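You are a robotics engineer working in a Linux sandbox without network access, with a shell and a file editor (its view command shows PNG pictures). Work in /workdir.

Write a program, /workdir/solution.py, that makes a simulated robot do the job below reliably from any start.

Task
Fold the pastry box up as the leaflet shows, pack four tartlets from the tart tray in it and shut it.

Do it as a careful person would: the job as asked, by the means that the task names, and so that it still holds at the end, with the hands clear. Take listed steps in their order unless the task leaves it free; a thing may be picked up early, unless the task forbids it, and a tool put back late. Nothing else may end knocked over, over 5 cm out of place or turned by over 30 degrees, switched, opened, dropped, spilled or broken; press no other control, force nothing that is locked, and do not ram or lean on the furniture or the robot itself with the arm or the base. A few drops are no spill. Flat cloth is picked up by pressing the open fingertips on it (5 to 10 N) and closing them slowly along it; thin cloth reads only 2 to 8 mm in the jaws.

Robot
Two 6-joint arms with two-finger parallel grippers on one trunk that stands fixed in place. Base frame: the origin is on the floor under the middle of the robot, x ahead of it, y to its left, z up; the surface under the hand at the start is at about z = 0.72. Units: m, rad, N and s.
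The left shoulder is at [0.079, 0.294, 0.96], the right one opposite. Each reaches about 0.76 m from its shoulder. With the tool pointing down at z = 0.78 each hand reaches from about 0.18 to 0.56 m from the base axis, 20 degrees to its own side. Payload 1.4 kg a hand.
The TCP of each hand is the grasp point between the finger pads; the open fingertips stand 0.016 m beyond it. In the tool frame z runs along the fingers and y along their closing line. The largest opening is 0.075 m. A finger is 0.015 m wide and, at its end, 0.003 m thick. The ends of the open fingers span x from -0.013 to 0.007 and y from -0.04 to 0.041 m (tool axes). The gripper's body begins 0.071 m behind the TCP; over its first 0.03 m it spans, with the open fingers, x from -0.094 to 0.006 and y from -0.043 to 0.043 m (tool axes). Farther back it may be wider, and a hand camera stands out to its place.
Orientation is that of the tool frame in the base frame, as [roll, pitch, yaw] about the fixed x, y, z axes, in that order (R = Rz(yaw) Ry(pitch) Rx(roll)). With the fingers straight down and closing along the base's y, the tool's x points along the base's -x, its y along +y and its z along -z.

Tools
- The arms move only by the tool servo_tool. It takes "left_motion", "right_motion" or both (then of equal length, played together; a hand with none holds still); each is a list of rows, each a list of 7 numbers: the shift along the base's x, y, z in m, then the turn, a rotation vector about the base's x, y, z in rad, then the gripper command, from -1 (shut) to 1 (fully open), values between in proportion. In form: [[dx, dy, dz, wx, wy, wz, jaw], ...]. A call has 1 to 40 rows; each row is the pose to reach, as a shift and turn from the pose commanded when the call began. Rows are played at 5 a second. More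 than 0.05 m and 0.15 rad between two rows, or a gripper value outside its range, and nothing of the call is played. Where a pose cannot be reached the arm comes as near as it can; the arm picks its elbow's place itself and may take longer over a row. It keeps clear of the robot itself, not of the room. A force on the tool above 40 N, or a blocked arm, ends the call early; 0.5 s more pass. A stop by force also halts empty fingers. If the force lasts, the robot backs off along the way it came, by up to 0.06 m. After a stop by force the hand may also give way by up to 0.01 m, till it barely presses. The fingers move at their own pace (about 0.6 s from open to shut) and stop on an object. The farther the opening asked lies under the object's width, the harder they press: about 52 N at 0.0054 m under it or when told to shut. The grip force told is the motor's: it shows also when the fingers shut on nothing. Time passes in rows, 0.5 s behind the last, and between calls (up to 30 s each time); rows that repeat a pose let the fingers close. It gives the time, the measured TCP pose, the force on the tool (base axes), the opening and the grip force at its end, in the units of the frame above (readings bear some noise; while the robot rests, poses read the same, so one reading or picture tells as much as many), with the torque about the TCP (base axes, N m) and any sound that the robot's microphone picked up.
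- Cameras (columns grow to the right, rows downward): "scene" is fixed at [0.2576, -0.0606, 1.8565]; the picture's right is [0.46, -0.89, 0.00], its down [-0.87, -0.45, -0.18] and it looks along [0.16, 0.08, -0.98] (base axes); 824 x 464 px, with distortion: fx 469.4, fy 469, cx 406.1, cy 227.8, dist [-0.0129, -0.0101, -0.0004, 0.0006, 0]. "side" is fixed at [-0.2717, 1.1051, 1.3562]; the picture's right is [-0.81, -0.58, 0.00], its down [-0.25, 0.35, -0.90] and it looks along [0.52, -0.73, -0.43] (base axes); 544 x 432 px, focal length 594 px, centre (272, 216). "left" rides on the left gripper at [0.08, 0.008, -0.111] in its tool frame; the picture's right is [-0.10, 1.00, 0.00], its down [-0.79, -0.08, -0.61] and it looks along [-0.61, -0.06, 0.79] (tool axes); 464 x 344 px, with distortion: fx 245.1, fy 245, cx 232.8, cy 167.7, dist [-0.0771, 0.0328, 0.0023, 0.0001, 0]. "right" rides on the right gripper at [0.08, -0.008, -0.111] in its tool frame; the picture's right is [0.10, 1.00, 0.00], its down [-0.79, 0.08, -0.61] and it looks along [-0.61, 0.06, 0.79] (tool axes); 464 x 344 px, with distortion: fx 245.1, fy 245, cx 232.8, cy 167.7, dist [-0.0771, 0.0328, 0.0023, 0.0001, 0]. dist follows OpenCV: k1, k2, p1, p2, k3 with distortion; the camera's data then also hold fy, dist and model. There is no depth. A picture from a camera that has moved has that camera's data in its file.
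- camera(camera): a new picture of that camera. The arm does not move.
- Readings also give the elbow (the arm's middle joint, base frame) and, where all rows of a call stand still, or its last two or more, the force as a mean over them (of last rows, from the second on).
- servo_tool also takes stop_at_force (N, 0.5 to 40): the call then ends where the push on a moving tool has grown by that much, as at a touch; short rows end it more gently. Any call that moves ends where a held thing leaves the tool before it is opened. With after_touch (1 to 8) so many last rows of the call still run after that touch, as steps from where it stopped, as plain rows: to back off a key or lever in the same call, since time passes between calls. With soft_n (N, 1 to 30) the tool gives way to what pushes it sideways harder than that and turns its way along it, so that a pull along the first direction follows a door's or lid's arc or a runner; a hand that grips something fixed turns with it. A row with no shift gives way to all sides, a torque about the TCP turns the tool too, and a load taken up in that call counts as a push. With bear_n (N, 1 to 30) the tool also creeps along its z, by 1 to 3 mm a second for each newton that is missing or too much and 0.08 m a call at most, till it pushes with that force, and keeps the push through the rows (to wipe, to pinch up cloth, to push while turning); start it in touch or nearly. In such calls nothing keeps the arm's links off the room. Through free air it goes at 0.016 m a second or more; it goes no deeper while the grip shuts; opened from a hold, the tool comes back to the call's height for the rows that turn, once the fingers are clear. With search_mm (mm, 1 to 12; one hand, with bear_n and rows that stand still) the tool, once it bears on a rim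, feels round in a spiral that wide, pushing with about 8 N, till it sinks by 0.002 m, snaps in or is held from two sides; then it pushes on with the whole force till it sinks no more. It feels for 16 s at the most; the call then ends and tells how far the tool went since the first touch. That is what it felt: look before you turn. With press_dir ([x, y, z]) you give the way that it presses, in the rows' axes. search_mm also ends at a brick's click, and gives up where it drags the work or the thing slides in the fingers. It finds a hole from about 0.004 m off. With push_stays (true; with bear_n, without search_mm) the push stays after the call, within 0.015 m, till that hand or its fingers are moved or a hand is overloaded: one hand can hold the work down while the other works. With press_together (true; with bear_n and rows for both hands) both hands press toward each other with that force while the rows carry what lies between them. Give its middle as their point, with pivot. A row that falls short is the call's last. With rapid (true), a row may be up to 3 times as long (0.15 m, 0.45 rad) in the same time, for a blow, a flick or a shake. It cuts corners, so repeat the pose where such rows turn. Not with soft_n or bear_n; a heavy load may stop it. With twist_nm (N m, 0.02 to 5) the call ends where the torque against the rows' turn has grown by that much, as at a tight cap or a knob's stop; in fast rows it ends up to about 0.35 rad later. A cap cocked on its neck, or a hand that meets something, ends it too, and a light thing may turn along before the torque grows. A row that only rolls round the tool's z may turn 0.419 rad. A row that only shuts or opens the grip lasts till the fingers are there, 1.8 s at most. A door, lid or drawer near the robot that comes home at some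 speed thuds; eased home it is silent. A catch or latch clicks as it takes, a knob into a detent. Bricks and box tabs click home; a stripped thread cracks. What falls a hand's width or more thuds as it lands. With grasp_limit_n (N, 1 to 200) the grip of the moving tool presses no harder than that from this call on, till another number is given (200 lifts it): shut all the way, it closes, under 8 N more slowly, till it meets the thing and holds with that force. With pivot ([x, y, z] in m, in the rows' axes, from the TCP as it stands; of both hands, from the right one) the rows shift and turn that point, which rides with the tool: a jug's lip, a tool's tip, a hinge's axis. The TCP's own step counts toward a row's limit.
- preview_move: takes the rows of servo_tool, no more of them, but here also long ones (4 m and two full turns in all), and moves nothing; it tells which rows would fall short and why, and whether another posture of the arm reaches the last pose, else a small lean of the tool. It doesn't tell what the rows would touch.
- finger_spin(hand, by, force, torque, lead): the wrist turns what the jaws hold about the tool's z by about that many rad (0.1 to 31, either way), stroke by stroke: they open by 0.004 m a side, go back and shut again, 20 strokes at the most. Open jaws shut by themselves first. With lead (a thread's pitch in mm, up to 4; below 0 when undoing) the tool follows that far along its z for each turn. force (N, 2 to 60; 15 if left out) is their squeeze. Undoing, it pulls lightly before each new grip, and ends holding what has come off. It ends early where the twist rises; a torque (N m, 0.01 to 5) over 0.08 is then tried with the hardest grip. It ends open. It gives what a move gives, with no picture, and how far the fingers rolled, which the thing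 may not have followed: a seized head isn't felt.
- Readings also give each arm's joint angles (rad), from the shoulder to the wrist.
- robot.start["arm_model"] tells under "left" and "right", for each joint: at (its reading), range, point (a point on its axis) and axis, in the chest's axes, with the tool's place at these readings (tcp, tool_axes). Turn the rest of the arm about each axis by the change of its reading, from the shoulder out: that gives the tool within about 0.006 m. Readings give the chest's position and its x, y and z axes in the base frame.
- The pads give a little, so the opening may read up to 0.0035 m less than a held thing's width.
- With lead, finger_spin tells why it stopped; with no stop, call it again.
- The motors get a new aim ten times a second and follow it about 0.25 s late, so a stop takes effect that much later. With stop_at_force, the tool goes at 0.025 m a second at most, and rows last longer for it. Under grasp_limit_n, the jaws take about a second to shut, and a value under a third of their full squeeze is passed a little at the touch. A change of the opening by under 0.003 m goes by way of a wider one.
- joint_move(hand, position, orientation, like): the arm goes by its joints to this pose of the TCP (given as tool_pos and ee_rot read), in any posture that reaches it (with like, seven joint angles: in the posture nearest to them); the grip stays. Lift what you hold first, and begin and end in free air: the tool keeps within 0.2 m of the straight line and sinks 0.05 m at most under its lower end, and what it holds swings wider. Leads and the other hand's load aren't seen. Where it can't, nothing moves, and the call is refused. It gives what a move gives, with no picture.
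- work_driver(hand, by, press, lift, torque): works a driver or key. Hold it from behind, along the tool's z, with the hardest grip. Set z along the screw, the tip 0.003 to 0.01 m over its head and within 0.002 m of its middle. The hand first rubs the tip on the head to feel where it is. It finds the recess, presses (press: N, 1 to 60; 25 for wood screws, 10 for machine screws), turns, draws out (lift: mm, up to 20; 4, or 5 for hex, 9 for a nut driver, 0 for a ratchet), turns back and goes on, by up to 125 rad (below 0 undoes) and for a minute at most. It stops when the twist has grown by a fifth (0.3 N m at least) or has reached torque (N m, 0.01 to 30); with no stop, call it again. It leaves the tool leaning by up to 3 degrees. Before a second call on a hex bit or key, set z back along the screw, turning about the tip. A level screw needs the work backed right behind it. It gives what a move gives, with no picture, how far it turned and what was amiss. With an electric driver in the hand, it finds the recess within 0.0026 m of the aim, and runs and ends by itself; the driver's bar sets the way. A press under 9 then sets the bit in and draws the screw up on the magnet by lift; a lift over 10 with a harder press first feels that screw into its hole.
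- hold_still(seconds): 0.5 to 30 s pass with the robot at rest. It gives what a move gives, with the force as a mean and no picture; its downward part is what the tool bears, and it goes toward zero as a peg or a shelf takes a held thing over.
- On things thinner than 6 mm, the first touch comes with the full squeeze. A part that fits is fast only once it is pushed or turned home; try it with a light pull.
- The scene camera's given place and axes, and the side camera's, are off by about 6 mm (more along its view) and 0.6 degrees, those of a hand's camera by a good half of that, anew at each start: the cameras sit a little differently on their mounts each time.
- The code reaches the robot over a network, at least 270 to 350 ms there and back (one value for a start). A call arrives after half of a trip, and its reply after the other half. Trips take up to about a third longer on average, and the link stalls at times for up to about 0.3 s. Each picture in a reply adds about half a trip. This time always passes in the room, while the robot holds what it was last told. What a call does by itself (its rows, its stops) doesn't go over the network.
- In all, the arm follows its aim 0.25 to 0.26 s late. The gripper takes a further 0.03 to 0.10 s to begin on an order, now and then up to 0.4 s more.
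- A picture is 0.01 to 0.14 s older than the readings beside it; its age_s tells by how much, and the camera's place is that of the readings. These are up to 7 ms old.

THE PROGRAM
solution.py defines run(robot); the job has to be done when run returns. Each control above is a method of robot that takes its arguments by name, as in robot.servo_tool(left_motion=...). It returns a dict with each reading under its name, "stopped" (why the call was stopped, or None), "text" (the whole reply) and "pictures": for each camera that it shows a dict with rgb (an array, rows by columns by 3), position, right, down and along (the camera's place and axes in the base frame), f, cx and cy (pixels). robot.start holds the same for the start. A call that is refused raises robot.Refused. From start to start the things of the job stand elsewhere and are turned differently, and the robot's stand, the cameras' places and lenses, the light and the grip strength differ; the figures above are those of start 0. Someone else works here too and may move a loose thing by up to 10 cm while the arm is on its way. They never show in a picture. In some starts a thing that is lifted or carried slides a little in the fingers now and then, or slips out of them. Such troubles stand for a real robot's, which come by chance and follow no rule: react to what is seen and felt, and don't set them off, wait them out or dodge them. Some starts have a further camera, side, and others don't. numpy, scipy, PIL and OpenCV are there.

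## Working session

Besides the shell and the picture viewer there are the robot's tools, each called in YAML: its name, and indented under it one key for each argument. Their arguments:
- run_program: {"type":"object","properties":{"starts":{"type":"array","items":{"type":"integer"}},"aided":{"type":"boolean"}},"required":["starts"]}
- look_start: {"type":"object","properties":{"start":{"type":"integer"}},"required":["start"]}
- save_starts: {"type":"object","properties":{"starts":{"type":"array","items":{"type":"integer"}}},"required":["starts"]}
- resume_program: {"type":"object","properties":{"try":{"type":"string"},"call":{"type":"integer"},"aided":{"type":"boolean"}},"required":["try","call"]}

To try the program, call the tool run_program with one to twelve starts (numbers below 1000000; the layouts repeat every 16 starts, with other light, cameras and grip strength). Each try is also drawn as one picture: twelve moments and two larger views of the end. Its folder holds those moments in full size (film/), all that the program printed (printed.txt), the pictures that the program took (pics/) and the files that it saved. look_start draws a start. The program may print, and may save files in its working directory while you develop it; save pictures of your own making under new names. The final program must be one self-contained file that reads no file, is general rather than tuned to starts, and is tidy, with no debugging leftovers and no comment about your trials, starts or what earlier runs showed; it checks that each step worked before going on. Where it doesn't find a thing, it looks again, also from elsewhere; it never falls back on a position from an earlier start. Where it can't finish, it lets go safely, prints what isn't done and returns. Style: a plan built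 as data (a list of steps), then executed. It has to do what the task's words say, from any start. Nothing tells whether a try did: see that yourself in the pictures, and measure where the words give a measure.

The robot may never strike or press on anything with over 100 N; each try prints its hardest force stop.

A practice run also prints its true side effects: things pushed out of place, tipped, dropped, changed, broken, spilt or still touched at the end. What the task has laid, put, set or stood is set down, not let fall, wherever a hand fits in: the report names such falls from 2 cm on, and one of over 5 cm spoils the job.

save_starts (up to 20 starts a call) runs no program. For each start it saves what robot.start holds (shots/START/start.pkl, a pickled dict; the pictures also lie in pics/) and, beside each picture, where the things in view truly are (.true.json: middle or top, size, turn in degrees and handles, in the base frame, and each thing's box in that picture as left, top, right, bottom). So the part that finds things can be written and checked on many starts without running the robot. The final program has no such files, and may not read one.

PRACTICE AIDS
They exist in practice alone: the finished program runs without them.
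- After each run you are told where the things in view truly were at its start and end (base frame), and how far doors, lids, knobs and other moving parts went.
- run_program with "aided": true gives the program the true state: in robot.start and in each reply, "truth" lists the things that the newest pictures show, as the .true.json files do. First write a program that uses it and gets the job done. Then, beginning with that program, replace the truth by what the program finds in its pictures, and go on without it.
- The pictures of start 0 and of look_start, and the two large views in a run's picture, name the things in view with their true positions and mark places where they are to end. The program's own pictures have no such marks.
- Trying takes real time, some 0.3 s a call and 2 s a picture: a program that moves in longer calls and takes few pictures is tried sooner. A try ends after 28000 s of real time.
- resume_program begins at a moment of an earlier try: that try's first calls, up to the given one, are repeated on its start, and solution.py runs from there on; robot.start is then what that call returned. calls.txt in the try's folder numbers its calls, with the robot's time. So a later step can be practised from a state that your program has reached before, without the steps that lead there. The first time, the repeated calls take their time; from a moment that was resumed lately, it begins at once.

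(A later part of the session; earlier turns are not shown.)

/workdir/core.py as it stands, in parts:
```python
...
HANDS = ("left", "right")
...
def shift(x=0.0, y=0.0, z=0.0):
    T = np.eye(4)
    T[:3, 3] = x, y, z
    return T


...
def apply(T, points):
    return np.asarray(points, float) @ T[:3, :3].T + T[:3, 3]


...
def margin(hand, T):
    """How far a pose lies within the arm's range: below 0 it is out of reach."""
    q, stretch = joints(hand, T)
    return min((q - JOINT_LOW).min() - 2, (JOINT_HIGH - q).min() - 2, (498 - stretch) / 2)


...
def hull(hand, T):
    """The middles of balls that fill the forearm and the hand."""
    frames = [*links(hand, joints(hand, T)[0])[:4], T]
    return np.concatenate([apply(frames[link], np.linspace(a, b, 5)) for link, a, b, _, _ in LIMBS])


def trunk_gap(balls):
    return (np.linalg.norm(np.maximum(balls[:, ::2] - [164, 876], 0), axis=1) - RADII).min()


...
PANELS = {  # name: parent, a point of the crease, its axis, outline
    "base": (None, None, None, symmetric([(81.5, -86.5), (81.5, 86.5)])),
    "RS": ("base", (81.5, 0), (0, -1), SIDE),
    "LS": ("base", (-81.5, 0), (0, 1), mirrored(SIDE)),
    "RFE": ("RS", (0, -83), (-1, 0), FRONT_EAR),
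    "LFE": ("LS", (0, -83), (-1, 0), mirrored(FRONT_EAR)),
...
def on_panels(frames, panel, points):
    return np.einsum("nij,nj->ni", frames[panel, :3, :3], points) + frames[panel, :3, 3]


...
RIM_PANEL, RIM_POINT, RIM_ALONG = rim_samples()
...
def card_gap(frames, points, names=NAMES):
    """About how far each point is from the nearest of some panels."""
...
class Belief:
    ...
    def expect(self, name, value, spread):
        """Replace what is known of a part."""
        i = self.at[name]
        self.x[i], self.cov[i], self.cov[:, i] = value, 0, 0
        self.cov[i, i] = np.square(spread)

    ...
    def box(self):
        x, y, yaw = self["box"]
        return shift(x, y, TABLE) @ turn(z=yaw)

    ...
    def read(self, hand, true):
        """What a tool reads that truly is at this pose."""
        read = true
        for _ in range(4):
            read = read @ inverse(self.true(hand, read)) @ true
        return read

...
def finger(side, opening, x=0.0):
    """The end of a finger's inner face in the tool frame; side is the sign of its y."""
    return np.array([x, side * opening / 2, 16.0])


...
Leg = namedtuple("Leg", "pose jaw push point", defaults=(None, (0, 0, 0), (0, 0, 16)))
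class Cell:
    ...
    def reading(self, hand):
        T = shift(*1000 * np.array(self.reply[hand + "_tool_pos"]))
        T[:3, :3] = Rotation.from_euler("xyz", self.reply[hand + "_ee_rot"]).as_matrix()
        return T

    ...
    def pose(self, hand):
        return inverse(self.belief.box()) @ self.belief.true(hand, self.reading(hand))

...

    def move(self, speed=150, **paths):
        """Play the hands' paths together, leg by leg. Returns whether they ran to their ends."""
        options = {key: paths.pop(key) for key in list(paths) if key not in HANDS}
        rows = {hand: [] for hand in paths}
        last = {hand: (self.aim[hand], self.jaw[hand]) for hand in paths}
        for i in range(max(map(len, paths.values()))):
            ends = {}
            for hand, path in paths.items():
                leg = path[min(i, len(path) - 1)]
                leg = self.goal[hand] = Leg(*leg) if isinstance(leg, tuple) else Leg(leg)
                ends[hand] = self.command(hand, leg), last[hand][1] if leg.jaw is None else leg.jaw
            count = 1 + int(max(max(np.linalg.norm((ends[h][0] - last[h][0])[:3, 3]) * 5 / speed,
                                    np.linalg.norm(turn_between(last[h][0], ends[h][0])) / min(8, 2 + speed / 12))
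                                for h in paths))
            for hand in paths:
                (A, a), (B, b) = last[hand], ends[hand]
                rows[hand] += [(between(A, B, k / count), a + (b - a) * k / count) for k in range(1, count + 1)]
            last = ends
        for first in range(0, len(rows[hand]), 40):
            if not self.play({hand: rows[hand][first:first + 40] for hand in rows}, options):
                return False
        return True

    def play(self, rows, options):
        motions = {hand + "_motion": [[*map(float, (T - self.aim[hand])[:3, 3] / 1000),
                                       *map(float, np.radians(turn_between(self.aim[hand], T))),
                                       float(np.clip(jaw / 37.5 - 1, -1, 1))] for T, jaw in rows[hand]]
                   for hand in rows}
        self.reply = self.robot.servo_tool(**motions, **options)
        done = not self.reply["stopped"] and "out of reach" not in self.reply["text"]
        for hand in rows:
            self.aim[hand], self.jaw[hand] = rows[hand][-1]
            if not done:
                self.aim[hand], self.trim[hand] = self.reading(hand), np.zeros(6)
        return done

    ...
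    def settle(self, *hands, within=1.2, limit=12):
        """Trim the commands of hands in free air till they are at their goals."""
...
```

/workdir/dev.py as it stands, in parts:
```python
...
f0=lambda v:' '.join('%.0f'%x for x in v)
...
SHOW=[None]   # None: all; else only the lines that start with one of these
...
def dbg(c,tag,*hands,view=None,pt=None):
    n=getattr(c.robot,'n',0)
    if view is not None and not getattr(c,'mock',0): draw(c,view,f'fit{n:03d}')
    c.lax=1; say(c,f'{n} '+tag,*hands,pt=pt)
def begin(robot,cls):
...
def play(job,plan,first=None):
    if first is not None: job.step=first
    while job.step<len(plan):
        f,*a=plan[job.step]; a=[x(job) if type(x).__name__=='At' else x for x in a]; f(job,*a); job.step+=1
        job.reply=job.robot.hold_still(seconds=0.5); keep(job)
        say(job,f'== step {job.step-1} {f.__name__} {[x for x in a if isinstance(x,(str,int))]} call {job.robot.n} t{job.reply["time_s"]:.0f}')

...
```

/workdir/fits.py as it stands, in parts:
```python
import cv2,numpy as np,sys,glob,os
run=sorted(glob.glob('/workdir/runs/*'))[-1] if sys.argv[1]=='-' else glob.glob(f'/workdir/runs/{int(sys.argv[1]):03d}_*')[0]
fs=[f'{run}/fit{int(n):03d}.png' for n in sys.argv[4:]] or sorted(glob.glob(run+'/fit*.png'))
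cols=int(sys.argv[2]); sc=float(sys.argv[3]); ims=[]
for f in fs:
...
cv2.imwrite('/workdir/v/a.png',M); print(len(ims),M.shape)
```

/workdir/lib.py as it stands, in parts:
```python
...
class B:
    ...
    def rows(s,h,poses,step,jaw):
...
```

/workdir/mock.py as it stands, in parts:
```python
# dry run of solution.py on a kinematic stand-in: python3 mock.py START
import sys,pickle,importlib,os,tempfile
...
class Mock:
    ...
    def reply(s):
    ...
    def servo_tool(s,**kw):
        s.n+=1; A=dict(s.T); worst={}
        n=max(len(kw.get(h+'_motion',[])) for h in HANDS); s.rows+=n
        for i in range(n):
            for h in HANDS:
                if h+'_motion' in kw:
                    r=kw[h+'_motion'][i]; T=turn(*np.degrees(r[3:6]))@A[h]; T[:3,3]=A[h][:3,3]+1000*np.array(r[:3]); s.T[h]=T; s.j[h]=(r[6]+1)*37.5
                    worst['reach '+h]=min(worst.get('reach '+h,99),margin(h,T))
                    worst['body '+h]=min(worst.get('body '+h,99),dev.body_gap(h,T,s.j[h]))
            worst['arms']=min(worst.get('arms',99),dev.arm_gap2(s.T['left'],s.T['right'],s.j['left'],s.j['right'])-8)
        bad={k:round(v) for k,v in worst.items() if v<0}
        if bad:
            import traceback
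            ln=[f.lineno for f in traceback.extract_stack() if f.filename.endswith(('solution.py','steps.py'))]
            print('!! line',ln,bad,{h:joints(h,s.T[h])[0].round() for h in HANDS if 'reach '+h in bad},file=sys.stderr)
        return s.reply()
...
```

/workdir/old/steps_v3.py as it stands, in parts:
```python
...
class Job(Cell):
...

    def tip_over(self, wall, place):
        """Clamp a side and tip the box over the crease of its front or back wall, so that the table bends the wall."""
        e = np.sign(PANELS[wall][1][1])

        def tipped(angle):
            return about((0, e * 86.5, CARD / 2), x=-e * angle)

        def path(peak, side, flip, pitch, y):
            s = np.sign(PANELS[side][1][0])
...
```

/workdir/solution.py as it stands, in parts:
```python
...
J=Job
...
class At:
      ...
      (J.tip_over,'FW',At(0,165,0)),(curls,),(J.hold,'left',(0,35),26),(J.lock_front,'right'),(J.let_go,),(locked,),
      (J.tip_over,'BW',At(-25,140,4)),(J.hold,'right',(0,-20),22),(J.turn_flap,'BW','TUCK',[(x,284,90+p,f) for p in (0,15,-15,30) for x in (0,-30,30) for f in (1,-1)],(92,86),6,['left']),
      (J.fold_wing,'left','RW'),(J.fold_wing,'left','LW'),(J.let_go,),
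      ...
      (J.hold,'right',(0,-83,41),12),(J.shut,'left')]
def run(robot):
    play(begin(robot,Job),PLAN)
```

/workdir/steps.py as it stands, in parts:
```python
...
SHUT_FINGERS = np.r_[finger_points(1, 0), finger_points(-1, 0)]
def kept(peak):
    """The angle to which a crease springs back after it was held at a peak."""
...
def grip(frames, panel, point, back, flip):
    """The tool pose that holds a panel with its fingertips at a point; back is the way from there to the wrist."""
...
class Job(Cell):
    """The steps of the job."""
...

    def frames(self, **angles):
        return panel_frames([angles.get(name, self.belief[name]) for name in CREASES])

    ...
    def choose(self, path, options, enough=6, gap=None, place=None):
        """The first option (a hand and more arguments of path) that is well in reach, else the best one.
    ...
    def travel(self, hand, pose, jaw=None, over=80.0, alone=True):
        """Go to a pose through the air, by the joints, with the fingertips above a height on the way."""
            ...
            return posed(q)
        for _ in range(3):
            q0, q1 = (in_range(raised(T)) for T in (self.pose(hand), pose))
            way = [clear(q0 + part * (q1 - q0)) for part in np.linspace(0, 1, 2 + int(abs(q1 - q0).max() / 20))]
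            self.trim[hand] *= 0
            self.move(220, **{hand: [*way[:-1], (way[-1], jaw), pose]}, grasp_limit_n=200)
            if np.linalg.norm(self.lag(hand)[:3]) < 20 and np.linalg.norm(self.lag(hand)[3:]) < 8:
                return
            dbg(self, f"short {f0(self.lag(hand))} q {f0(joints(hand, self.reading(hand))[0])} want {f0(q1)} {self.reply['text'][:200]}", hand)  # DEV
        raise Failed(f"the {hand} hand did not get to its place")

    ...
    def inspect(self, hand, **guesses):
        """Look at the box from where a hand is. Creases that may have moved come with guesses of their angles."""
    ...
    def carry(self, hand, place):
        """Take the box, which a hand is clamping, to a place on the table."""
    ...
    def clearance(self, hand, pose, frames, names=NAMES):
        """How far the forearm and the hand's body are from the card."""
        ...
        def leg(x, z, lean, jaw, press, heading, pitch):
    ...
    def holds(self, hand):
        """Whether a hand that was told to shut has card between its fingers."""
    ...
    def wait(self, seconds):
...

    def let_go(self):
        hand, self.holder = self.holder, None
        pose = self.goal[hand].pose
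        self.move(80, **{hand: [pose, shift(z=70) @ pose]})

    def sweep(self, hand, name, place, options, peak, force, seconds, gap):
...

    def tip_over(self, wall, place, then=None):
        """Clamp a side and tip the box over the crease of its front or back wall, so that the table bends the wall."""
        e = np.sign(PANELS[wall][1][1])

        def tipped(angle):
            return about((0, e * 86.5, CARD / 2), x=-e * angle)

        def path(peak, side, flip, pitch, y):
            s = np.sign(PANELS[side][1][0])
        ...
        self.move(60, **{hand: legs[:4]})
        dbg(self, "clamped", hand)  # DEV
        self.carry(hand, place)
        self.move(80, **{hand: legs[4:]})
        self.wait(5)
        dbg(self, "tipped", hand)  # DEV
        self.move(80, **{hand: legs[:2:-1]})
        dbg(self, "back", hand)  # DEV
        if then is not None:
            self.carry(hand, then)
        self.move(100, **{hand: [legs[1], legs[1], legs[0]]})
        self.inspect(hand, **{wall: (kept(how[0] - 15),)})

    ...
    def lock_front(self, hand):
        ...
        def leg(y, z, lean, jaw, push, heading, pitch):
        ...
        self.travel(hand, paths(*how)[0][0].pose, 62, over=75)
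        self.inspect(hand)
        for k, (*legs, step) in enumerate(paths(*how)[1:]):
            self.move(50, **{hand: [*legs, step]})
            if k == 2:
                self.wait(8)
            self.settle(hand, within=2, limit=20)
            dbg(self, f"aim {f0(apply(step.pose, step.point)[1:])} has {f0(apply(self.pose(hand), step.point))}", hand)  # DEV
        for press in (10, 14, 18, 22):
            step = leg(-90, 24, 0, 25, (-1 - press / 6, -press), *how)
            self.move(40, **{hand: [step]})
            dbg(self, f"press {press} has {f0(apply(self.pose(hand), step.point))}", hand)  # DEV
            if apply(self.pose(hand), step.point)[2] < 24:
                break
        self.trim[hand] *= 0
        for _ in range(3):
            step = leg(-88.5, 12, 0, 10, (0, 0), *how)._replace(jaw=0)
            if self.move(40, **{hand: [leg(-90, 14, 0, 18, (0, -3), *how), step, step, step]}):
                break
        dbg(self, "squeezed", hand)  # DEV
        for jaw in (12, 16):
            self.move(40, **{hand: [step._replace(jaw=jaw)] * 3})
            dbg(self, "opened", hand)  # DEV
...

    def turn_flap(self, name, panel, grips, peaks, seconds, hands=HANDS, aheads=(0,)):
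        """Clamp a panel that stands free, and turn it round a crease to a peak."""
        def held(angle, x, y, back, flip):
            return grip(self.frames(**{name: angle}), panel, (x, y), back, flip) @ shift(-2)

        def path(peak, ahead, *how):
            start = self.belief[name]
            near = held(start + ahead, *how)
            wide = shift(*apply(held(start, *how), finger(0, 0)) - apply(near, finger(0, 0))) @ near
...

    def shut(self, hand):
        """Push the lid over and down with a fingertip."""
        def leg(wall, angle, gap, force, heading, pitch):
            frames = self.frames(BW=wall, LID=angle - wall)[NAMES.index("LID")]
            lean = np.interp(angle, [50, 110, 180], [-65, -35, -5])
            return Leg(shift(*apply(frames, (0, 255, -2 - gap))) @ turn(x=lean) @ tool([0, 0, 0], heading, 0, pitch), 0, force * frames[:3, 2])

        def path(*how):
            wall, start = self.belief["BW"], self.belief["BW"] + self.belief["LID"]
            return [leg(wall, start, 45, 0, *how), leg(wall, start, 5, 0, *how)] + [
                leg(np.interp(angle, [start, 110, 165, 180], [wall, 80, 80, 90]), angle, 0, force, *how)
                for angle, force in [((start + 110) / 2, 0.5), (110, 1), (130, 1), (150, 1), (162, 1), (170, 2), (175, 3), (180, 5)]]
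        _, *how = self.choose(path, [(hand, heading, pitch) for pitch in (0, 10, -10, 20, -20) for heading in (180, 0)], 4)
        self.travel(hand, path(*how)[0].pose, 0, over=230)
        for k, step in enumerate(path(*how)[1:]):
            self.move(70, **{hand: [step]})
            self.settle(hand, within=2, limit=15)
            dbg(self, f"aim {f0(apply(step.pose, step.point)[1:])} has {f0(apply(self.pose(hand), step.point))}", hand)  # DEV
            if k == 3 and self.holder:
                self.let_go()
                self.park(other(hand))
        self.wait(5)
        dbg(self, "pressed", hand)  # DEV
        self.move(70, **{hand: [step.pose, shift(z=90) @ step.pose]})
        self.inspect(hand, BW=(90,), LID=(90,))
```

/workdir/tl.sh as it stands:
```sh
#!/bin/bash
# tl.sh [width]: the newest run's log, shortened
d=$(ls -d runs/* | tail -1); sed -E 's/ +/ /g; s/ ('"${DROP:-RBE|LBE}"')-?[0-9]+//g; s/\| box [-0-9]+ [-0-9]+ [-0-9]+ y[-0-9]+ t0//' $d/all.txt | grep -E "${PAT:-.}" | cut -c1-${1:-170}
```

```bash
cd /workdir && python3 - <<'E'
s=open('core.py').read()
s=s.replace('''        for hand in rows:
            self.aim[hand], self.jaw[hand] = rows[hand][-1]
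            if not done:
                self.aim[hand], self.trim[hand] = self.reading(hand), np.zeros(6)
        return done''','''        for hand in rows:
            self.aim[hand], self.jaw[hand] = rows[hand][-1]
        for hand in () if done else HANDS if self.reply["stopped"] else rows:
            self.aim[hand], self.trim[hand] = self.reading(hand), np.zeros(6)
        return done''')
open('core.py','w').write(s)
s=open('steps.py').read()
s=s.replace('''    def frames(self, **angles):''','''    def move(self, speed=150, **paths):
        """A stop makes both arms go slack, so a hand that holds the box down presses again after one."""
        done = super().move(speed, **paths)
        if not done and self.holder and self.holder not in paths:
            super().move(80, **{self.holder: [self.goal[self.holder]]})
        return done

    def frames(self, **angles):''')
s=s.replace(''' want {f0(q1)} {self.reply['text'][:200]}", hand)  # DEV
''',''' want {f0(q1)}", hand)  # DEV
            self.aim[hand] = self.reading(hand)
''')
s=s.replace('''        for press in (10, 14, 18, 22):
            step = leg(-90, 24, 0, 25, (-1 - press / 6, -press), *how)
            self.move(40, **{hand: [step]})
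            dbg(self, f"press {press} has {f0(apply(self.pose(hand), step.point))}", hand)  # DEV
            if apply(self.pose(hand), step.point)[2] < 24:
                break
''','''        for press in (10, 13, 16, 19, 22):
            if apply(self.pose(hand), step.point)[2] < 27:
                break
            step = leg(-90, 26, 0, 27, (-1 - press / 8, -press), *how)
            self.move(40, **{hand: [step]})
            dbg(self, f"press {press} has {f0(apply(self.pose(hand), step.point))}", hand)  # DEV
''')
open('steps.py','w').write(s)
E
cat t8.py
```

```text
import mock,steps,dev
from steps import *
j=Job(mock.Mock(6))
for n,v in dict(RS=88,LS=88,RFE=90,LFE=90,RBE=82,LBE=82,FW=90,WT=90,IW=90).items(): j.belief.expect(n,v,1)
A=np.arange(0,155,7)
def best(w,grips,hands=['left']):
    R=[]
    for h in hands:
      for g in grips:
        ok=np.array([j.slack(h,[grip(j.frames(**{w:a}),w,g[:2],g[2],g[3])])>2 for a in A]); R.append(ok)
    rest=0; out=[]
    for _ in range(3):
        pk=0
        for ok in R:
            for i in np.flatnonzero((A>=rest-3)&(A<=rest+31)):
                k=i
                while k<len(A) and ok[k]: k+=1
                if k>i: pk=max(pk,A[k-1])
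        out.append(pk); rest=kept(pk)
        if pk>=145: break
    return '>'.join(map(str,out))
for x,y in [(385,165),(385,110),(355,130),(415,130)]:
  for lam in (42,52):
    j.belief.expect('BW',lam,1); line=f'{x} {y} {lam}'
    for yaw in (8,16,24):
        j.belief.expect('box',(x,y,yaw),1); line+=f' |{yaw}:'
        for w,s in (('RW',1),('LW',-1)):
            line+=' '+best(w,[(s*97,254,90-s*o,-s) for o in (15,0,-10)]+[(s*98,256,90-s*o,s) for o in (30,42)])
        line+=' T'+best('TUCK',[(0,299,90+p,f) for p in (0,20,-20,40,-40) for f in (1,-1)])
    print(line)
```

```bash
cd /workdir && cat > t11.py <<'E'
import mock,steps,dev,sys
from steps import *
j=Job(mock.Mock(6))
for n,v in dict(RS=88,LS=88,RFE=90,LFE=90,RBE=82,LBE=82,FW=90,WT=81,IW=98,BW=50).items(): j.belief.expect(n,v,1)
A=np.arange(0,158,10)
def ok(T): return margin('left',j.belief.box()@T)>5 and trunk_gap(hull('left',j.belief.box()@T))>8
def fgap(w,s,o,f,a):
    F=j.frames(**{w:a}); T=grip(F,w,(s*98,260),90-s*o,f)@shift(-2)
    return min(card_gap(F,apply(T,SHUT_FINGERS),['LID']).min(), j.clearance('left',T,F,['LID','TUCK']))
G={}
for o in (-10,0,15,30,45,60):
    for f in (-1,1):
        g=np.array([fgap('RW',1,o,f,a) for a in A]); G[o,f]=g>-2
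        if len(sys.argv)>1: print(o,f,g.round())
def best(w,s):
    R=[]
    for (o,f),free in G.items():
        for W in (50,70):
            R.append(free&np.array([fr and ok(grip(j.frames(**{w:a,'BW':W}),w,(s*98,260),90-s*o,f*s)) for a,fr in zip(A,free)]))
    rest=0; out=[]
    for _ in range(3):
        pk=0
        for r in R:
            for i in np.flatnonzero((A>=rest-5)&(A<=rest+21)):
                k=i
                while k<len(A) and r[k]: k+=1
                if k>i: pk=max(pk,A[k-1])
        out.append(pk//10); rest=kept(pk)
        if pk>=145: break
    return '>'.join(map(str,out))
def tuck():
    pk=0
    for p in (0,20,-20,40,-40):
        for f in (1,-1):
            for low in (20,):
                for a in A:
                    if not ok(grip(j.frames(TUCK=a,BW=np.interp(a,[40,130],[50,low])),'TUCK',(0,299),90+p,f)): break
                    pk=max(pk,a)
    return pk//10
if len(sys.argv)==1:
  for x in (385,415):
    for y in (130,170,210):
        line=f'{x} {y}'
        for yaw in (-15,0,15,30):
            j.belief.expect('box',(x,y,yaw),1); line+=f" |{yaw}: {best('RW',1)} {best('LW',-1)} T{tuck()}"
        print(line)
E
python3 t11.py g | sed -E 's/ +/ /g; s/\.//g'; time python3 t11.py
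```

```text
-10 -1 [11 11 11 10 9 7 9 9 10 10 7 5 3 1 -1 -1]
-10 1 [-2 -1 -1 -1 -1 -1 -1 -1 -1 -1 -1 -1 -1 -1 -1 -1]
0 -1 [17 15 13 12 12 12 12 13 14 16 13 10 6 3 0 -1]
0 1 [-2 -1 -1 -1 -1 -0 -1 -1 -1 -1 -1 -1 -1 -1 -1 -1]
15 -1 [18 17 16 14 12 12 12 14 15 16 15 14 12 9 4 0]
15 1 [ 2 2 1 1 1 1 1 1 0 0 -1 -1 -1 -1 -1 -1]
30 -1 [18 17 16 14 12 12 13 14 16 17 16 14 13 10 8 3]
30 1 [ 9 8 8 8 7 6 6 7 7 7 6 4 2 0 -1 -1]
45 -1 [19 18 17 15 13 13 13 15 16 17 16 15 13 11 8 3]
45 1 [14 13 12 10 10 9 9 10 11 12 11 10 8 5 2 -0]
60 -1 [19 19 17 15 13 13 14 16 17 18 17 16 14 12 9 3]
60 1 [16 15 14 12 11 11 11 13 14 14 14 13 11 9 6 -0]
385 130 |-15: 0>0>0 15 T15 |0: 11>15 15 T15 |15: 12>15 15 T15 |30: 15 15 T13
385 170 |-15: 0>0>0 15 T15 |0: 10>15 15 T15 |15: 12>15 14>15 T15 |30: 14>15 15 T14
385 210 |-15: 0>0>0 15 T13 |0: 9>15 15 T15 |15: 11>15 15 T15 |30: 13>15 15 T14
415 130 |-15: 0>0>0 14>15 T15 |0: 10>15 15 T15 |15: 12>15 14>15 T15 |30: 15 15 T14
415 170 |-15: 0>0>0 14>15 T13 |0: 10>15 15 T15 |15: 12>15 14>15 T15 |30: 14>15 15 T14
415 210 |-15: 0>0>0 15 T13 |0: 9>13>15 15 T15 |15: 11>15 15 T15 |30: 12>15 15 T15
real	0m9.968s
user	0m10.140s
sys	0m0.032s
```

```bash
cd /workdir && python3 - <<'E'
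s=open('steps.py').read()
a=s.index("    def turn_flap("); b=s.index("    def shut(")
s=s[:a]+'''    def turn_flap(self, name, panel, grips, peaks, seconds, aheads=(0,), lifts=((0, 0),), hand="left"):
        """Clamp a panel that stands free, and turn it round a crease to a peak; the lid is lifted or lowered to suit."""
        def shape(angle, lift):
            return self.frames(**{"BW": self.belief["BW"] + lift, name: angle})

        def held(angle, lift, x, y, back, flip):
            return grip(shape(angle, lift), panel, (x, y), back, flip) @ shift(-2)

        def path(peak, ahead, first, last, *how):
            start = self.belief[name]
            near = held(start + ahead, first, *how)
            wide = shift(*apply(held(start, 0, *how), finger(0, 0)) - apply(near, finger(0, 0))) @ near
            return [(wide @ shift(z=-45), 36), (wide, 36), (near, 0), near] + [
                held(*turned, *how) for turned in np.linspace((start + ahead, first), (peak, last), 7)[1:]]

        def gap(_, peak, ahead, first, last, *how):
            return 9 if card_gap(shape(peak, last), apply(held(peak, last, *how), SHUT_FINGERS), ["LID"]).min() > -1 else -9
        _, peak, ahead, first, last, *how = self.choose(path, [
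            (hand, peak, ahead, *lift, *how) for peak in peaks for ahead in aheads for lift in lifts for how in grips], 3, gap)
        outside = path(peak, ahead, first, last, *how)[0][0]
        self.travel(hand, outside, 36, over=self.height() + 15)
        self.inspect(hand)
        legs = path(peak, ahead, first, last, *how)
        self.move(60, **{hand: legs[:2]})
        self.settle(hand)
        self.move(60, **{hand: legs[2:4]})
        dbg(self, "clamped", hand)  # DEV
        self.move(80, **{hand: legs[4:]})
        dbg(self, "turned", hand)  # DEV
        self.settle(hand, within=2)
        self.wait(seconds)
        dbg(self, "held", hand)  # DEV
        *back, rest = [held(*turned, *how) for turned in np.linspace((peak, last), (kept(peak), 0), 4)[1:]]
        self.move(100, **{hand: [*back, rest]})
        dbg(self, "back", hand)  # DEV
        self.move(100, **{hand: [(rest, 24), rest, rest @ shift(z=-45)]})
        self.inspect(hand, **{name: (kept(peak),)})

    def height(self):
        return on_panels(self.frames(), RIM_PANEL, RIM_POINT)[:, 2].max()

    def raise_lid(self):
        self.turn_flap("BW", "TUCK", [(x, 296, 90 + pitch, flip) for pitch in (0, 15, -15, 30) for x in (0, -30, 30)
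                                      for flip in (1, -1)], (100, 92, 86), 10, (0, 15))

    def fold_wing(self, wing):
        s = np.sign(PANELS[wing][1][0])
        grips = [(s * 98, 259, 90 - s * out, flip * s) for out, flip in ((30, -1), (15, -1), (45, -1), (45, 1), (60, 1), (0, -1), (-10, -1))]
        for _ in range(3):
            if self.belief[wing] < 84:
                self.turn_flap(wing, wing, grips, (150, 144, 135, 124, 112, 100), 10, (0, 15), ((0, 0), (10, 20), (20, 25)))

    def fold_tuck(self):
        self.turn_flap("TUCK", "TUCK", [(x, 299, 90 + pitch, flip) for pitch in (0, 20, -20, 40, -40) for x in (0, -30, 30)
                                        for flip in (1, -1)], (132, 125, 118), 10, (0, 15), ((0, 0), (0, -15), (0, -30)))

'''+s[b:]
open('steps.py','w').write(s)
s=open('solution.py').read()
a=s.index("      (J.tip_over,'BW'"); b=s.index("def run(")
s=s[:a]+'''      (J.tip_over,'BW',At(-15,170,4),At(0,175,20)),(J.hold,'right',(0,-40),22),(J.raise_lid,),
      (J.fold_wing,'RW'),(J.fold_wing,'LW'),(J.fold_tuck,),(J.let_go,),
      (J.hold,'right',(0,-83,41),12),(J.shut,'left')]
'''+s[b:]
open('solution.py','w').write(s)
E
cat > mk.py <<'E'
# dry run from a step on: python3 mk.py STEP X0 [angles like BW=50]
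import sys,mock,dev,os,tempfile,time
from steps import *
import solution
os.chdir(tempfile.mkdtemp()); dev.SHOW[0]=('choose',)
m=mock.Mock(6); m.start['truth']=[]; j=dev.begin(m,Job); j.x0=float(sys.argv[2])
for n,v in dict(RS=88,LS=88,RFE=90,LFE=90,RBE=82,LBE=82,FW=90,WT=81,IW=98).items(): j.belief.expect(n,v,1)
j.belief.expect('box',(j.x0,165,0),1)
for a in sys.argv[3:]: k,v=a.split('='); j.belief.expect(k,eval(v),1)
t=time.time(); dev.play(j,solution.PLAN,int(sys.argv[1])); print('choose time',time.time()-t,m.n,m.rows)
E
python3 mk.py 22 385 2>&1 | cut -c1-150; python3 mk.py 22 415 2>&1 | cut -c1-150
```

```text
!! line [442, 209, 55] {'reach left': -2} {'left': array([  -7.,   43.,   98.,   38.,   89., -117.])}
!! line [443, 55] {'reach left': -2} {'left': array([  -7.,   37.,   96.,   46.,   89., -117.])}
!! line [592, 574, 55] {'reach left': -1} {'left': array([-11.,  27.,  88.,  87., 124., -38.])}
choose left 72 RS 1 0 0 slack 7
choose right 160 30 38 slack 12
choose left 100 15 0 0 0 296 90 -1 slack 4
choose left 135 0 20 25 98 259 90 -1 slack 4
choose left 150 0 0 0 98 259 45 1 slack 4
choose left 100 0 0 0 -98 259 135 -1 slack 4
choose left 150 0 0 0 -98 259 120 1 slack 4
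choose left 132 0 0 -30 0 299 90 -1 slack 4
choose right 160 30 42 slack 15
choose left 180 0 slack 9
choose time 17.175121545791626 69 566
!! line [442, 209, 55] {'reach left': -18} {'left': array([ -24.,   25.,  133.,   19.,   91., -134.])}
!! line [443, 55] {'reach left': -18} {'left': array([ -24.,   17.,  130.,   30.,   91., -134.])}
!! line [357, 108, 137, 129, 55] {'reach left': -11} {'left': array([46., 13., 94., 72., 90., 21.])}
!! line [592, 574, 55] {'reach left': -4} {'left': array([-10.,  34.,  78.,  90., 125., -37.])}
choose left 72 LS -1 0 0 slack 2
choose right 160 30 20 slack 14
choose left 100 0 0 0 30 296 105 -1 slack 3
choose left 135 0 20 25 98 259 90 -1 slack 4
choose left 150 15 0 0 98 259 45 1 slack 4
choose left 100 15 0 0 -98 259 135 -1 slack 4
choose left 150 0 0 0 -98 259 120 1 slack 4
choose left 132 0 0 -30 0 299 90 -1 slack 4
choose right 160 30 22 slack 19
choose left 180 0 slack 10
choose time 20.17127776145935 69 566
```

```bash
cd /workdir && python3 - <<'E'
s=open('steps.py').read()
s=s.replace('''    def let_go(self):
        hand, self.holder = self.holder, None
        pose = self.goal[hand].pose
        self.move(80, **{hand: [pose, shift(z=70) @ pose]})
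''','''    def hold_front(self, place=None, hand="right"):
        """Clamp the locked front wall, take the box to a place, and hold it down there."""
        def path(x, pitch, flip):
            pose = shift(y=3.5) @ grip(self.frames(), "FW", (x, -110), pitch - 90, flip) @ shift(-2)
            return [(shift(z=55) @ pose, 30), (pose, 30), (pose, 0), pose, Leg(pose, 0, (0, 0, -4))]
        _, *how = self.choose(path, [(hand, x, pitch, flip) for pitch in (0, -15, -30) for x in (0, -25) for flip in (1, -1)],
                              place=place)
        self.travel(hand, *path(*how)[0], over=70)
        self.inspect(hand)
        self.settle(hand)
        self.move(60, **{hand: path(*how)[1:4]}, grasp_limit_n=25)
        dbg(self, "clamped", hand)  # DEV
        if place is not None:
            self.carry(hand, place)
            self.settle(hand)
        self.move(60, **{hand: path(*how)[4:]})
        self.holder = hand
        dbg(self, "holding", hand)  # DEV

    def let_go(self):
        hand, self.holder = self.holder, None
        pose, jaw = self.goal[hand].pose, 26 * self.holds(hand)
        self.move(80, **{hand: [pose, (pose, jaw), pose, shift(z=70) @ pose]})
''')
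s=s.replace("def tip_over(self, wall, place, then=None):","def tip_over(self, wall, place):").replace('''        if then is not None:
            self.carry(hand, then)
        self.move(100, **{hand: [legs[1], legs[1], legs[0]]})''','''        self.move(100, **{hand: [legs[1], legs[1], legs[0]]})''')
s=s.replace("        self.wait(seconds)\n        dbg(self, \"held\", hand)  # DEV\n        *back","        self.wait(10 if peak >= peaks[2] else 3)\n        dbg(self, \"held\", hand)  # DEV\n        *back")
s=s.replace("grips, peaks, seconds, aheads","grips, peaks, aheads").replace("(100, 92, 86), 10,","(100, 92, 86),").replace("(150, 144, 135, 124, 112, 100), 10,","(150, 146, 142, 135, 124, 112, 100),").replace("(132, 125, 118), 10,","(132, 125, 118),")
open('steps.py','w').write(s)
s=open('solution.py').read()
s=s.replace("(J.tip_over,'BW',At(-15,170,4),At(0,175,20)),(J.hold,'right',(0,-40),22),","(J.tip_over,'BW',At(-15,170,4)),(J.hold_front,At(0,175,20)),")
s=s.replace("(J.let_go,),\n      (J.hold,'right',(0,-83,41),12),","\n      ")
open('solution.py','w').write(s)
E
python3 mk.py 22 385 2>&1 | cut -c1-150; python3 mk.py 22 415 2>&1 | grep '!!'; tail -1 runs/073*/calls.txt; grep "step 21" runs/073*/all.txt | cut -c1-50
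```

```text
!! line [609, 591, 55] {'reach left': -1} {'left': array([-11.,  27.,  88.,  87., 124., -38.])}
!! line [625, 129, 55] {'reach left': -9} {'left': array([40., 58., 80., 95., 48., 55.])}
!! line [627, 55] {'reach left': -8} {'left': array([35., 53., 85., 93., 44., 51.])}
!! line [627, 55] {'reach left': -5} {'left': array([22., 37., 93., 79., 45., 23.])}
choose left 72 RS 1 0 0 slack 7
choose right -25 -15 1 slack 7
choose left 100 15 0 0 0 296 90 -1 slack 4
choose left 135 0 20 25 98 259 90 -1 slack 4
choose left 150 0 0 0 98 259 45 1 slack 4
choose left 100 0 0 0 -98 259 135 -1 slack 4
choose left 150 0 0 0 -98 259 120 1 slack 4
choose left 132 0 0 -30 0 299 90 -1 slack 4
choose left 180 -20 slack -18
choose time 20.769925117492676 66 534
!! line [609, 591, 55] {'reach left': -4} {'left': array([-10.,  34.,  78.,  90., 125., -37.])}
!! line [625, 129, 55] {'reach left': -2} {'left': array([41., 55., 82., 87., 41., 49.])}
!! line [627, 55] {'reach left': 0} {'left': array([36., 49., 87., 84., 37., 43.])}
237 562.7 s servo_tool
== step 21 locked [] call 233 t548 | box -0 -0 1 y
```

```bash
cd /workdir && sed -i "s/^      (J.shut,'left')\]/      ]/" solution.py && tail -6 solution.py
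```

```text
      (J.tip_over,'FW',At(0,165,0)),(curls,),(J.hold,'left',(0,35),26),(J.lock_front,'right'),(J.let_go,),(locked,),
      (J.tip_over,'BW',At(-15,170,4)),(J.hold_front,At(0,175,20)),(J.raise_lid,),
      (J.fold_wing,'RW'),(J.fold_wing,'LW'),(J.fold_tuck,),
      ]
def run(robot):
    play(begin(robot,Job),PLAN)
```

resume_program:
  try: "runs/071_start7"
  call: 197
  aided: true

```text
start 7: the program ran to its end; ended at 548 s after 38 calls; force stops 0; side effects: none; picture: runs/074_start7/film.png
truly, at the start (base frame, m): pastry box middle [0.352, -0.018, 0.721], turned -15.0 degrees; tartlet middle [0.374, -0.299, 0.733], turned 121.0 degrees; pastry box inside top [0.352, -0.016, 0.723], turned -15.0 degrees; tartlet middle [0.521, -0.337, 0.733], turned 75.0 degrees; tartlet middle [0.299, -0.287, 0.733], turned 144.0 degrees; tartlet middle [0.446, -0.326, 0.733], turned 98.0 degrees; pastry box left side middle [0.255, 0.008, 0.721], turned to 0.0 degrees (shut 90.0, open 0.0); pastry box left front ear middle [0.227, -0.094, 0.721], turned to 0.0 degrees (shut 90.0, open 0.0); tart tray middle [0.41, -0.312, 0.724], turned 75.0 degrees; pastry box front wall middle [0.324, -0.12, 0.721], turned to -0.0 degrees (shut 90.0, open 0.0); hopper lid middle [0.36, -0.507, 0.736], turned -90.0 degrees; pastry box wall top middle [0.318, -0.141, 0.721], turned to 0.0 degrees (shut 90.0, open 0.0); pastry box inner wall middle [0.313, -0.161, 0.721], turned to 0.0 degrees (shut 90.0, open 0.0); pastry box left back ear middle [0.283, 0.109, 0.721], turned to 0.0 degrees (shut 90.0, open 0.0); pastry box back wall middle [0.379, 0.084, 0.721], turned to -0.0 degrees (shut 90.0, open 0.0); pastry box right side middle [0.448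, -0.044, 0.721], turned to 0.0 degrees (shut 90.0, open 0.0)
truly, at the end (base frame, m): pastry box middle [0.394, 0.167, 0.721], turned 0.0 degrees; tartlet middle [0.374, -0.299, 0.733], turned 121.0 degrees; pastry box inside top [0.394, 0.168, 0.723], turned 0.0 degrees; tartlet middle [0.521, -0.337, 0.733], turned 75.0 degrees; tartlet middle [0.299, -0.287, 0.733], turned 144.0 degrees; tartlet middle [0.446, -0.326, 0.733], turned 98.0 degrees; pastry box inner wall middle [0.394, 0.075, 0.765], turned to 33.7 degrees (shut 90.0, open 0.0); pastry box wall top middle [0.394, 0.058, 0.753], turned to 65.3 degrees (shut 90.0, open 0.0); pastry box front wall middle [0.394, 0.068, 0.736], turned to 50.5 degrees (shut 90.0, open 0.0); pastry box left front ear middle [0.333, 0.08, 0.742], turned to 81.0 degrees (shut 90.0, open 0.0); pastry box right front ear middle [0.454, 0.081, 0.741], turned to 83.8 degrees (shut 90.0, open 0.0); pastry box left back ear middle [0.33, 0.253, 0.742], turned to 81.8 degrees (shut 90.0, open 0.0); pastry box right back ear middle [0.455, 0.254, 0.741], turned to 80.2 degrees (shut 90.0, open 0.0); pastry box back wall middle [0.393, 0.272, 0.722], turned to 0.2 degrees (shut 90.0, open 0.0); pastry box left side middle [0.31, 0.166, 0.74], turned to 83.3 degrees (shut 90.0, open 0.0); pastry box right side middle [0.476, 0.167, 0.74], turned to 86.7 degrees (shut 90.0, open 0.0)
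truly, parts that move: pastry box left side turns from 90 (shut) to 0 (open) degrees: 0 at the start, 0 to 90.4 on the way, 83.3 at the end; pastry box left front ear turns from 90 (shut) to 0 (open) degrees: 0 at the start, 0 to 98.8 on the way, 81 at the end; pastry box front wall turns from 90 (shut) to 0 (open) degrees: -0 at the start, -0 to 89.1 on the way, 50.5 at the end; pastry box wall top turns from 90 (shut) to 0 (open) degrees: 0 at the start, 0 to 97.5 on the way, 65.3 at the end; pastry box inner wall turns from 90 (shut) to 0 (open) degrees: 0 at the start, 0 to 65.1 on the way, 33.7 at the end; pastry box left back ear turns from 90 (shut) to 0 (open) degrees: 0 at the start, 0 to 81.9 on the way, 81.8 at the end; pastry box back wall turns from 90 (shut) to 0 (open) degrees: -0 at the start, -0 to 0.3 on the way, 0.2 at the end; pastry box right side turns from 90 (shut) to 0 (open) degrees: 0 at the start, 0 to 90.1 on the way, 86.7 at the end
RESULT not locked
```

```bash
cd /workdir; DROP='RS|LS|RFE|LFE' ./tl.sh 170 | tail -n +11 | sed -E 's/ FW(89|90) WT8[0-9] IW9[0-9]//'
```

```text
219 aim -91 31 has -0 -90 31 | r -1.8 -75.7 43.5 F -1 -2 3 w38.2  RBE80 LBE82 FW84 WT62 IW6 
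223 aim -91 31 has -0 -90 30 | r -1.7 -75.0 35.8 F 2 2 7 w33.7 g3  RBE80 LBE82 FW87 WT73 IW15 
227 aim -91 30 has -0 -93 19 | r -1.9 -77.6 20.0 F -3 -1 1 w30.4 g2  RBE80 LBE82 FW87 WT97 IW32 
228 squeezed | r -2.9 -80.0 19.6 F -1 -2 3 w16.1 g49  RBE80 LBE82 FW89 WT93 IW64 
229 opened | r -2.8 -80.1 19.6 F -0 -3 3 w15.7 g48  RBE80 LBE82 FW89 WT92 IW65 
230 opened | r -1.4 -79.9 19.7 F -1 -1 3 w17.5 g8  RBE80 LBE82 FW89 WT97 IW58 
232 see 0.98 d0.5  RBE80 LBE82 FW50 WT65 IW34 
== step 19 lock_front ['right'] call 233 t543  RBE80 LBE82 FW50 WT65 IW34 
== step 20 let_go [] call 235 t547  RBE80 LBE82 FW50 WT65 IW34 
RESULT not locked
```

```bash
cd /workdir && python3 - <<'E'
s=open('steps.py').read()
a=s.index("        for press in (10, 13, 16, 19, 22):"); b=s.index("    def turn_flap(")
s=s[:a]+'''        for press in (7, 10, 13, 16, 19, 22):
            low = apply(self.pose(hand), step.point)[2] < 27
            self.trim[hand] *= not low
            step = leg(-90, 5 if low else 26, 0, 28, (0 if low else -1 - press / 8, -press * (0.6 if low else 1)), *how)
            self.move(50, **{hand: [step, step]})
            dbg(self, f"press {press} has {f0(apply(self.pose(hand), step.point))}", hand)  # DEV
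            if apply(self.pose(hand), step.point)[2] < 10:
                shut = leg(-88.5, 6, 0, 10, (0, 0), *how)
                self.move(40, **{hand: [shut._replace(jaw=0)] * 4})
                dbg(self, "squeezed", hand)  # DEV
                self.move(40, **{hand: [shut._replace(jaw=12)] * 3 + [shut._replace(jaw=28)] * 2})
                dbg(self, "opened", hand)  # DEV
                if "click" in self.reply["text"]:
                    break
        self.move(80, **{hand: [leg(-97, 80, 0, 28, (0, 0), *how)]})
        self.inspect(hand, FW=(90,), WT=(85,), IW=(95,))

'''+s[b:]
open('steps.py','w').write(s)
E
```

```text
(no output)
```

resume_program:
  try: "runs/071_start7"
  call: 197
  aided: true

```text
start 7: the program crashed; ended at 721 s after 105 calls; force stops 0; side effects: tart box front is still touched; tart box inner is still touched; picture: runs/075_start7/film.png
truly, at the start (base frame, m): pastry box middle [0.352, -0.018, 0.721], turned -15.0 degrees; tartlet middle [0.374, -0.299, 0.733], turned 121.0 degrees; pastry box inside top [0.352, -0.016, 0.723], turned -15.0 degrees; tartlet middle [0.521, -0.337, 0.733], turned 75.0 degrees; tartlet middle [0.299, -0.287, 0.733], turned 144.0 degrees; tartlet middle [0.446, -0.326, 0.733], turned 98.0 degrees; pastry box left side middle [0.255, 0.008, 0.721], turned to 0.0 degrees (shut 90.0, open 0.0); pastry box left front ear middle [0.227, -0.094, 0.721], turned to 0.0 degrees (shut 90.0, open 0.0); tart tray middle [0.41, -0.312, 0.724], turned 75.0 degrees; pastry box front wall middle [0.324, -0.12, 0.721], turned to -0.0 degrees (shut 90.0, open 0.0); hopper lid middle [0.36, -0.507, 0.736], turned -90.0 degrees; pastry box wall top middle [0.318, -0.141, 0.721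], turned to 0.0 degrees (shut 90.0, open 0.0); pastry box inner wall middle [0.313, -0.161, 0.721], turned to 0.0 degrees (shut 90.0, open 0.0); pastry box left back ear middle [0.283, 0.109, 0.721], turned to 0.0 degrees (shut 90.0, open 0.0); pastry box back wall middle [0.379, 0.084, 0.721], turned to -0.0 degrees (shut 90.0, open 0.0); pastry box right side middle [0.448, -0.044, 0.721], turned to 0.0 degrees (shut 90.0, open 0.0)
truly, at the end (base frame, m): pastry box middle [0.384, 0.175, 0.724], turned 20.0 degrees; tartlet middle [0.374, -0.299, 0.733], turned 121.0 degrees; pastry box inside top [0.383, 0.177, 0.725], turned 20.0 degrees; tartlet middle [0.521, -0.337, 0.733], turned 75.0 degrees; tartlet middle [0.299, -0.287, 0.733], turned 144.0 degrees; tartlet middle [0.446, -0.326, 0.733], turned 98.0 degrees; pastry box wall top middle [0.413, 0.096, 0.759], turned to 82.7 degrees (shut 90.0, open 0.0); pastry box inner wall middle [0.412, 0.1, 0.742], turned to 98.0 degrees (shut 90.0, open 0.0); pastry box front wall middle [0.414, 0.094, 0.74], turned to 89.4 degrees (shut 90.0, open 0.0); pastry box left front ear middle [0.357, 0.076, 0.741], turned to 89.5 degrees (shut 90.0, open 0.0); pastry box left side middle [0.307, 0.147, 0.742], turned to 88.4 degrees (shut 90.0, open 0.0); pastry box lid flap middle [0.298, 0.408, 0.867], turned to -1.3 degrees (shut 90.0, open 0.0); pastry box right side middle [0.46, 0.203, 0.743], turned to 90.3 degrees (shut 90.0, open 0.0); pastry box left lid wing middle [0.237, 0.311, 0.806], turned to 0.2 degrees (shut 90.0, open 0.0); pastry box left back ear middle [0.297, 0.234, 0.744], turned to 83.4 degrees (shut 90.0, open 0.0); pastry box lid middle [0.323, 0.34, 0.804], turned to -1.2 degrees (shut 90.0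, open 0.0)
truly, parts that move: pastry box left side turns from 90 (shut) to 0 (open) degrees: 0 at the start, 0 to 90 on the way, 88.4 at the end; pastry box left front ear turns from 90 (shut) to 0 (open) degrees: 0 at the start, 0 to 94.5 on the way, 89.5 at the end; pastry box front wall turns from 90 (shut) to 0 (open) degrees: -0 at the start, -0 to 90.5 on the way, 89.4 at the end; pastry box wall top turns from 90 (shut) to 0 (open) degrees: 0 at the start, 0 to 98 on the way, 82.7 at the end; pastry box inner wall turns from 90 (shut) to 0 (open) degrees: 0 at the start, 0 to 109.1 on the way, 98 at the end; pastry box left back ear turns from 90 (shut) to 0 (open) degrees: 0 at the start, 0 to 87.4 on the way, 83.4 at the end; pastry box back wall turns from 90 (shut) to 0 (open) degrees: -0 at the start, -0 to 71.3 on the way, 41 at the end; pastry box right side turns from 90 (shut) to 0 (open) degrees: 0 at the start, 0 to 90.5 on the way, 90.3 at the end
  !! 227 heard: click, click
Traceback (most recent call last):
  File "solution.py", line 36, in run
    play(begin(robot,Job),PLAN)
    ~~~~^^^^^^^^^^^^^^^^^^^^^^^
  File "/workdir/dev.py", line 140, in play
    f,*a=plan[job.step]; a=[x(job) if type(x).__name__=='At' else x for x in a]; f(job,*a); job.step+=1
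                                                                                 ~^^^^^^^^
  File "/workdir/steps.py", line 605, in fold_wing
    self.turn_flap(wing, wing, grips, (150, 146, 142, 135, 124, 112, 100), (0, 15), ((0, 0), (10, 20), (20, 25)))
    ~~~~~~~~~~~~~~^^^^^^^^^^^^^^^^^^^^^^^^^^^^^^^^^^^^^^^^^^^^^^^^^^^^^^^^^^^^^^^^^^^^^^^^^^^^^^^^^^^^^^^^^^^^^^^
  File "/workdir/steps.py", line 575, in turn_flap
    self.travel(hand, outside, 36, over=self.height() + 15)
    ~~~~~~~~~~~^^^^^^^^^^^^^^^^^^^^^^^^^^^^^^^^^^^^^^^^^^^^
  File "/workdir/steps.py", line 134, in travel
    raise Failed(f"the {hand} hand did not get to its place")
core.Failed: the left hand did not get to its place
```

```bash
cd /workdir; DROP='RS|LS|RFE|LFE' ./tl.sh 170 | tail -n +13 | sed -E 's/ FW(89|90) WT8[0-9] IW9[0-9]//; s/ RBE8[0-2] LBE8[0-2]//'
```

```text
223 aim -91 30 has -2 -93 25 | r -3.9 -78.3 26.1 F -3 1 5 w30.9 g2  FW87 WT97 IW22 
224 press 7 has -2 -90 14 | r -3.2 -76.3 14.2 F 1 1 5 w25.9 g2  FW88 WT98 IW47 
225 press 10 has -1 -89 2 | r -2.4 -75.4 1.7 F 1 0 5 w28.3 g2  FW88 WT98 IW51 
226 squeezed | r -2.4 -83.1 3.7 F 5 4 -1 w8.5 g37  FW90 WT71 IW109 
 !! 227 heard: click, click
227 opened | r -1.4 -82.7 6.9 F -1 -1 1 w27.6  heard: click, click
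229 see 0.99 d0.4  
== step 19 lock_front ['right'] call 230 t541  
== step 20 let_go [] call 232 t546  
== step 21 locked [] call 233 t547  
choose left 72 RS 1 0 0 slack 8
236 see 0.97 d1.5  RW1 
237 clamped | l 82.0 1.9 16.2 F 0 1 1 w2.1 g52  RW1 
240 tipped | l 84.4 73.6 86.7 F -0 -1 6 w2.1 g52 | box 4 60 83 y0 t71 RBE88 LBE87 BW71 RW1 
241 back | l 83.9 1.5 17.1 F -1 1 1 w2.1 g52 | box 3 1 2 y0 t1 RBE84 LBE82 BW31 RW1 
243 see 0.88 d1.5  RBE84 LBE82 BW31 RW1 
== step 22 tip_over ['BW'] call 244 t578  RBE84 LBE82 BW31 RW1 
choose right -25 -15 1 slack 10
247 see 0.96 d0.2  RBE84 LBE82 BW31 
251 clamped | r -22.8 -83.8 26.8 F 0 0 1 w8.8 g34 | box -1 0 2 y-0 t1 RBE84 LBE82 BW31 
256 holding | r -22.9 -82.9 24.4 F -2 -1 5 w8.7 g34  RBE84 LBE82 BW31 
== step 23 hold_front [] call 257 t602  RBE84 LBE82 BW31 
choose left 100 15 0 0 0 296 90 -1 slack 4
259 see 0.95 d0.8  LBE82 RW1 
262 clamped | l 4.1 232.0 149.1 F 1 -0 -1 w2.3 g52 | box 1 2 2 y0 t1 LID2 RW1 
263 turned | l 2.7 55.3 207.2 F -3 4 -2 w2.3 g52 | box -0 3 4 y1 t2 LID10 RW1 TUCK-2 
266 held | l 3.0 51.4 208.3 F 2 1 1 w2.3 g52 | box -0 3 5 y1 t2 LID10 RW1 TUCK-3 
267 back | l 3.2 203.5 172.9 F -2 -1 -0 w2.3 g52 | box 0 2 3 y0 t1 LID2 RW1 TUCK-2 
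 no truth for BW
269 see 0.89 d0.5 BW 44~0 | box 1 3 3 y0 t1 LBE84 RW1 
== step 24 raise_lid [] call 270 t636 | box 1 3 3 y0 t1 LBE84 RW1 
choose left 124 0 20 25 98 259 90 -1 slack 4
272 see 0.99 d1.0 | box 2 2 3 y0 t1 RW1 
277 clamped | l 101.3 163.2 151.3 F -1 1 -1 w1.9 g52 | box 2 2 3 y0 t1 LID2 RW2 
278 turned | l 65.7 130.0 167.8 F 1 -1 -0 w2.1 g52 | box 3 1 5 y0 t2 LID2 RW122 
280 held | l 64.2 129.6 169.3 F 2 -0 -1 w2.2 g52 | box 2 2 5 y0 t3 LID2 RW124 
281 back | l 84.7 192.3 138.9 F -2 -2 -1 w2.2 g52 | box 3 3 4 y0 t2 RW73 
283 see 0.77 d1.6 | box 3 3 4 y0 t2 LBE84 RW71 
choose left 150 0 0 0 98 259 45 1 slack 4
285 see 0.48 d2.0 | box 3 3 3 y0 t1 LBE84 RW71 
288 clamped | l 83.4 198.3 134.2 F -1 -0 0 w2.1 g52 | box 3 2 3 y0 t1 RBE86 RW71 
289 turned | l 59.5 204.4 125.2 F 2 -1 -0 w2.1 g52 | box 3 2 2 y0 t1 RW148 TUCK-5 
292 held | l 58.8 205.2 129.0 F 0 -1 -0 w2.1 g52 | box 3 3 5 y0 t2 LID-1 RW149 TUCK-6 
293 back | l 76.9 197.6 139.5 F -1 0 -1 w2.1 g52 | box 2 3 5 y0 t3 RBE86 LID-2 RW90 TUCK-1 
295 see 0.42 d1.1 | box 2 3 4 y0 t2 LBE83 LID-1 RW89 TUCK-1 
== step 25 fold_wing ['RW'] call 296 t706 | box 2 3 4 y0 t1 LBE83 LID-1 RW89 TUCK-1 
choose left 150 15 0 0 -98 259 135 -1 slack -4
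298 short -24 -27 -57 18 -25 -7 q 66 -15 136 67 56 -0 want 88 -30 153 69 40 42 | l -101.7 246.2 202.5 F 1 1 0 w23.6 | box 2 3 4 y0 t2 LBE83 LID-1 TUCK-1 
300 short -24 -27 -57 18 -25 -7 q 66 -15 136 67 56 -0 want 88 -30 153 70 40 42 | l -101.9 246.1 202.4 F 1 2 0 w36.0 | box 2 3 4 y0 t1 LBE83 LID-1 TUCK-1 
302 short -24 -27 -57 18 -25 -7 q 66 -15 136 67 56 -0 want 88 -30 153 70 40 42 | l -101.9 246.1 202.4 F -0 1 -0 w36.0 | box 2 2 4 y0 t1 LBE83 LID-1 TUCK-1 
```

```bash
cd /workdir && python3 fits.py 75 3 0.5 269 272 283 285 295 243
```

```text
6 (688, 1392, 3)
```

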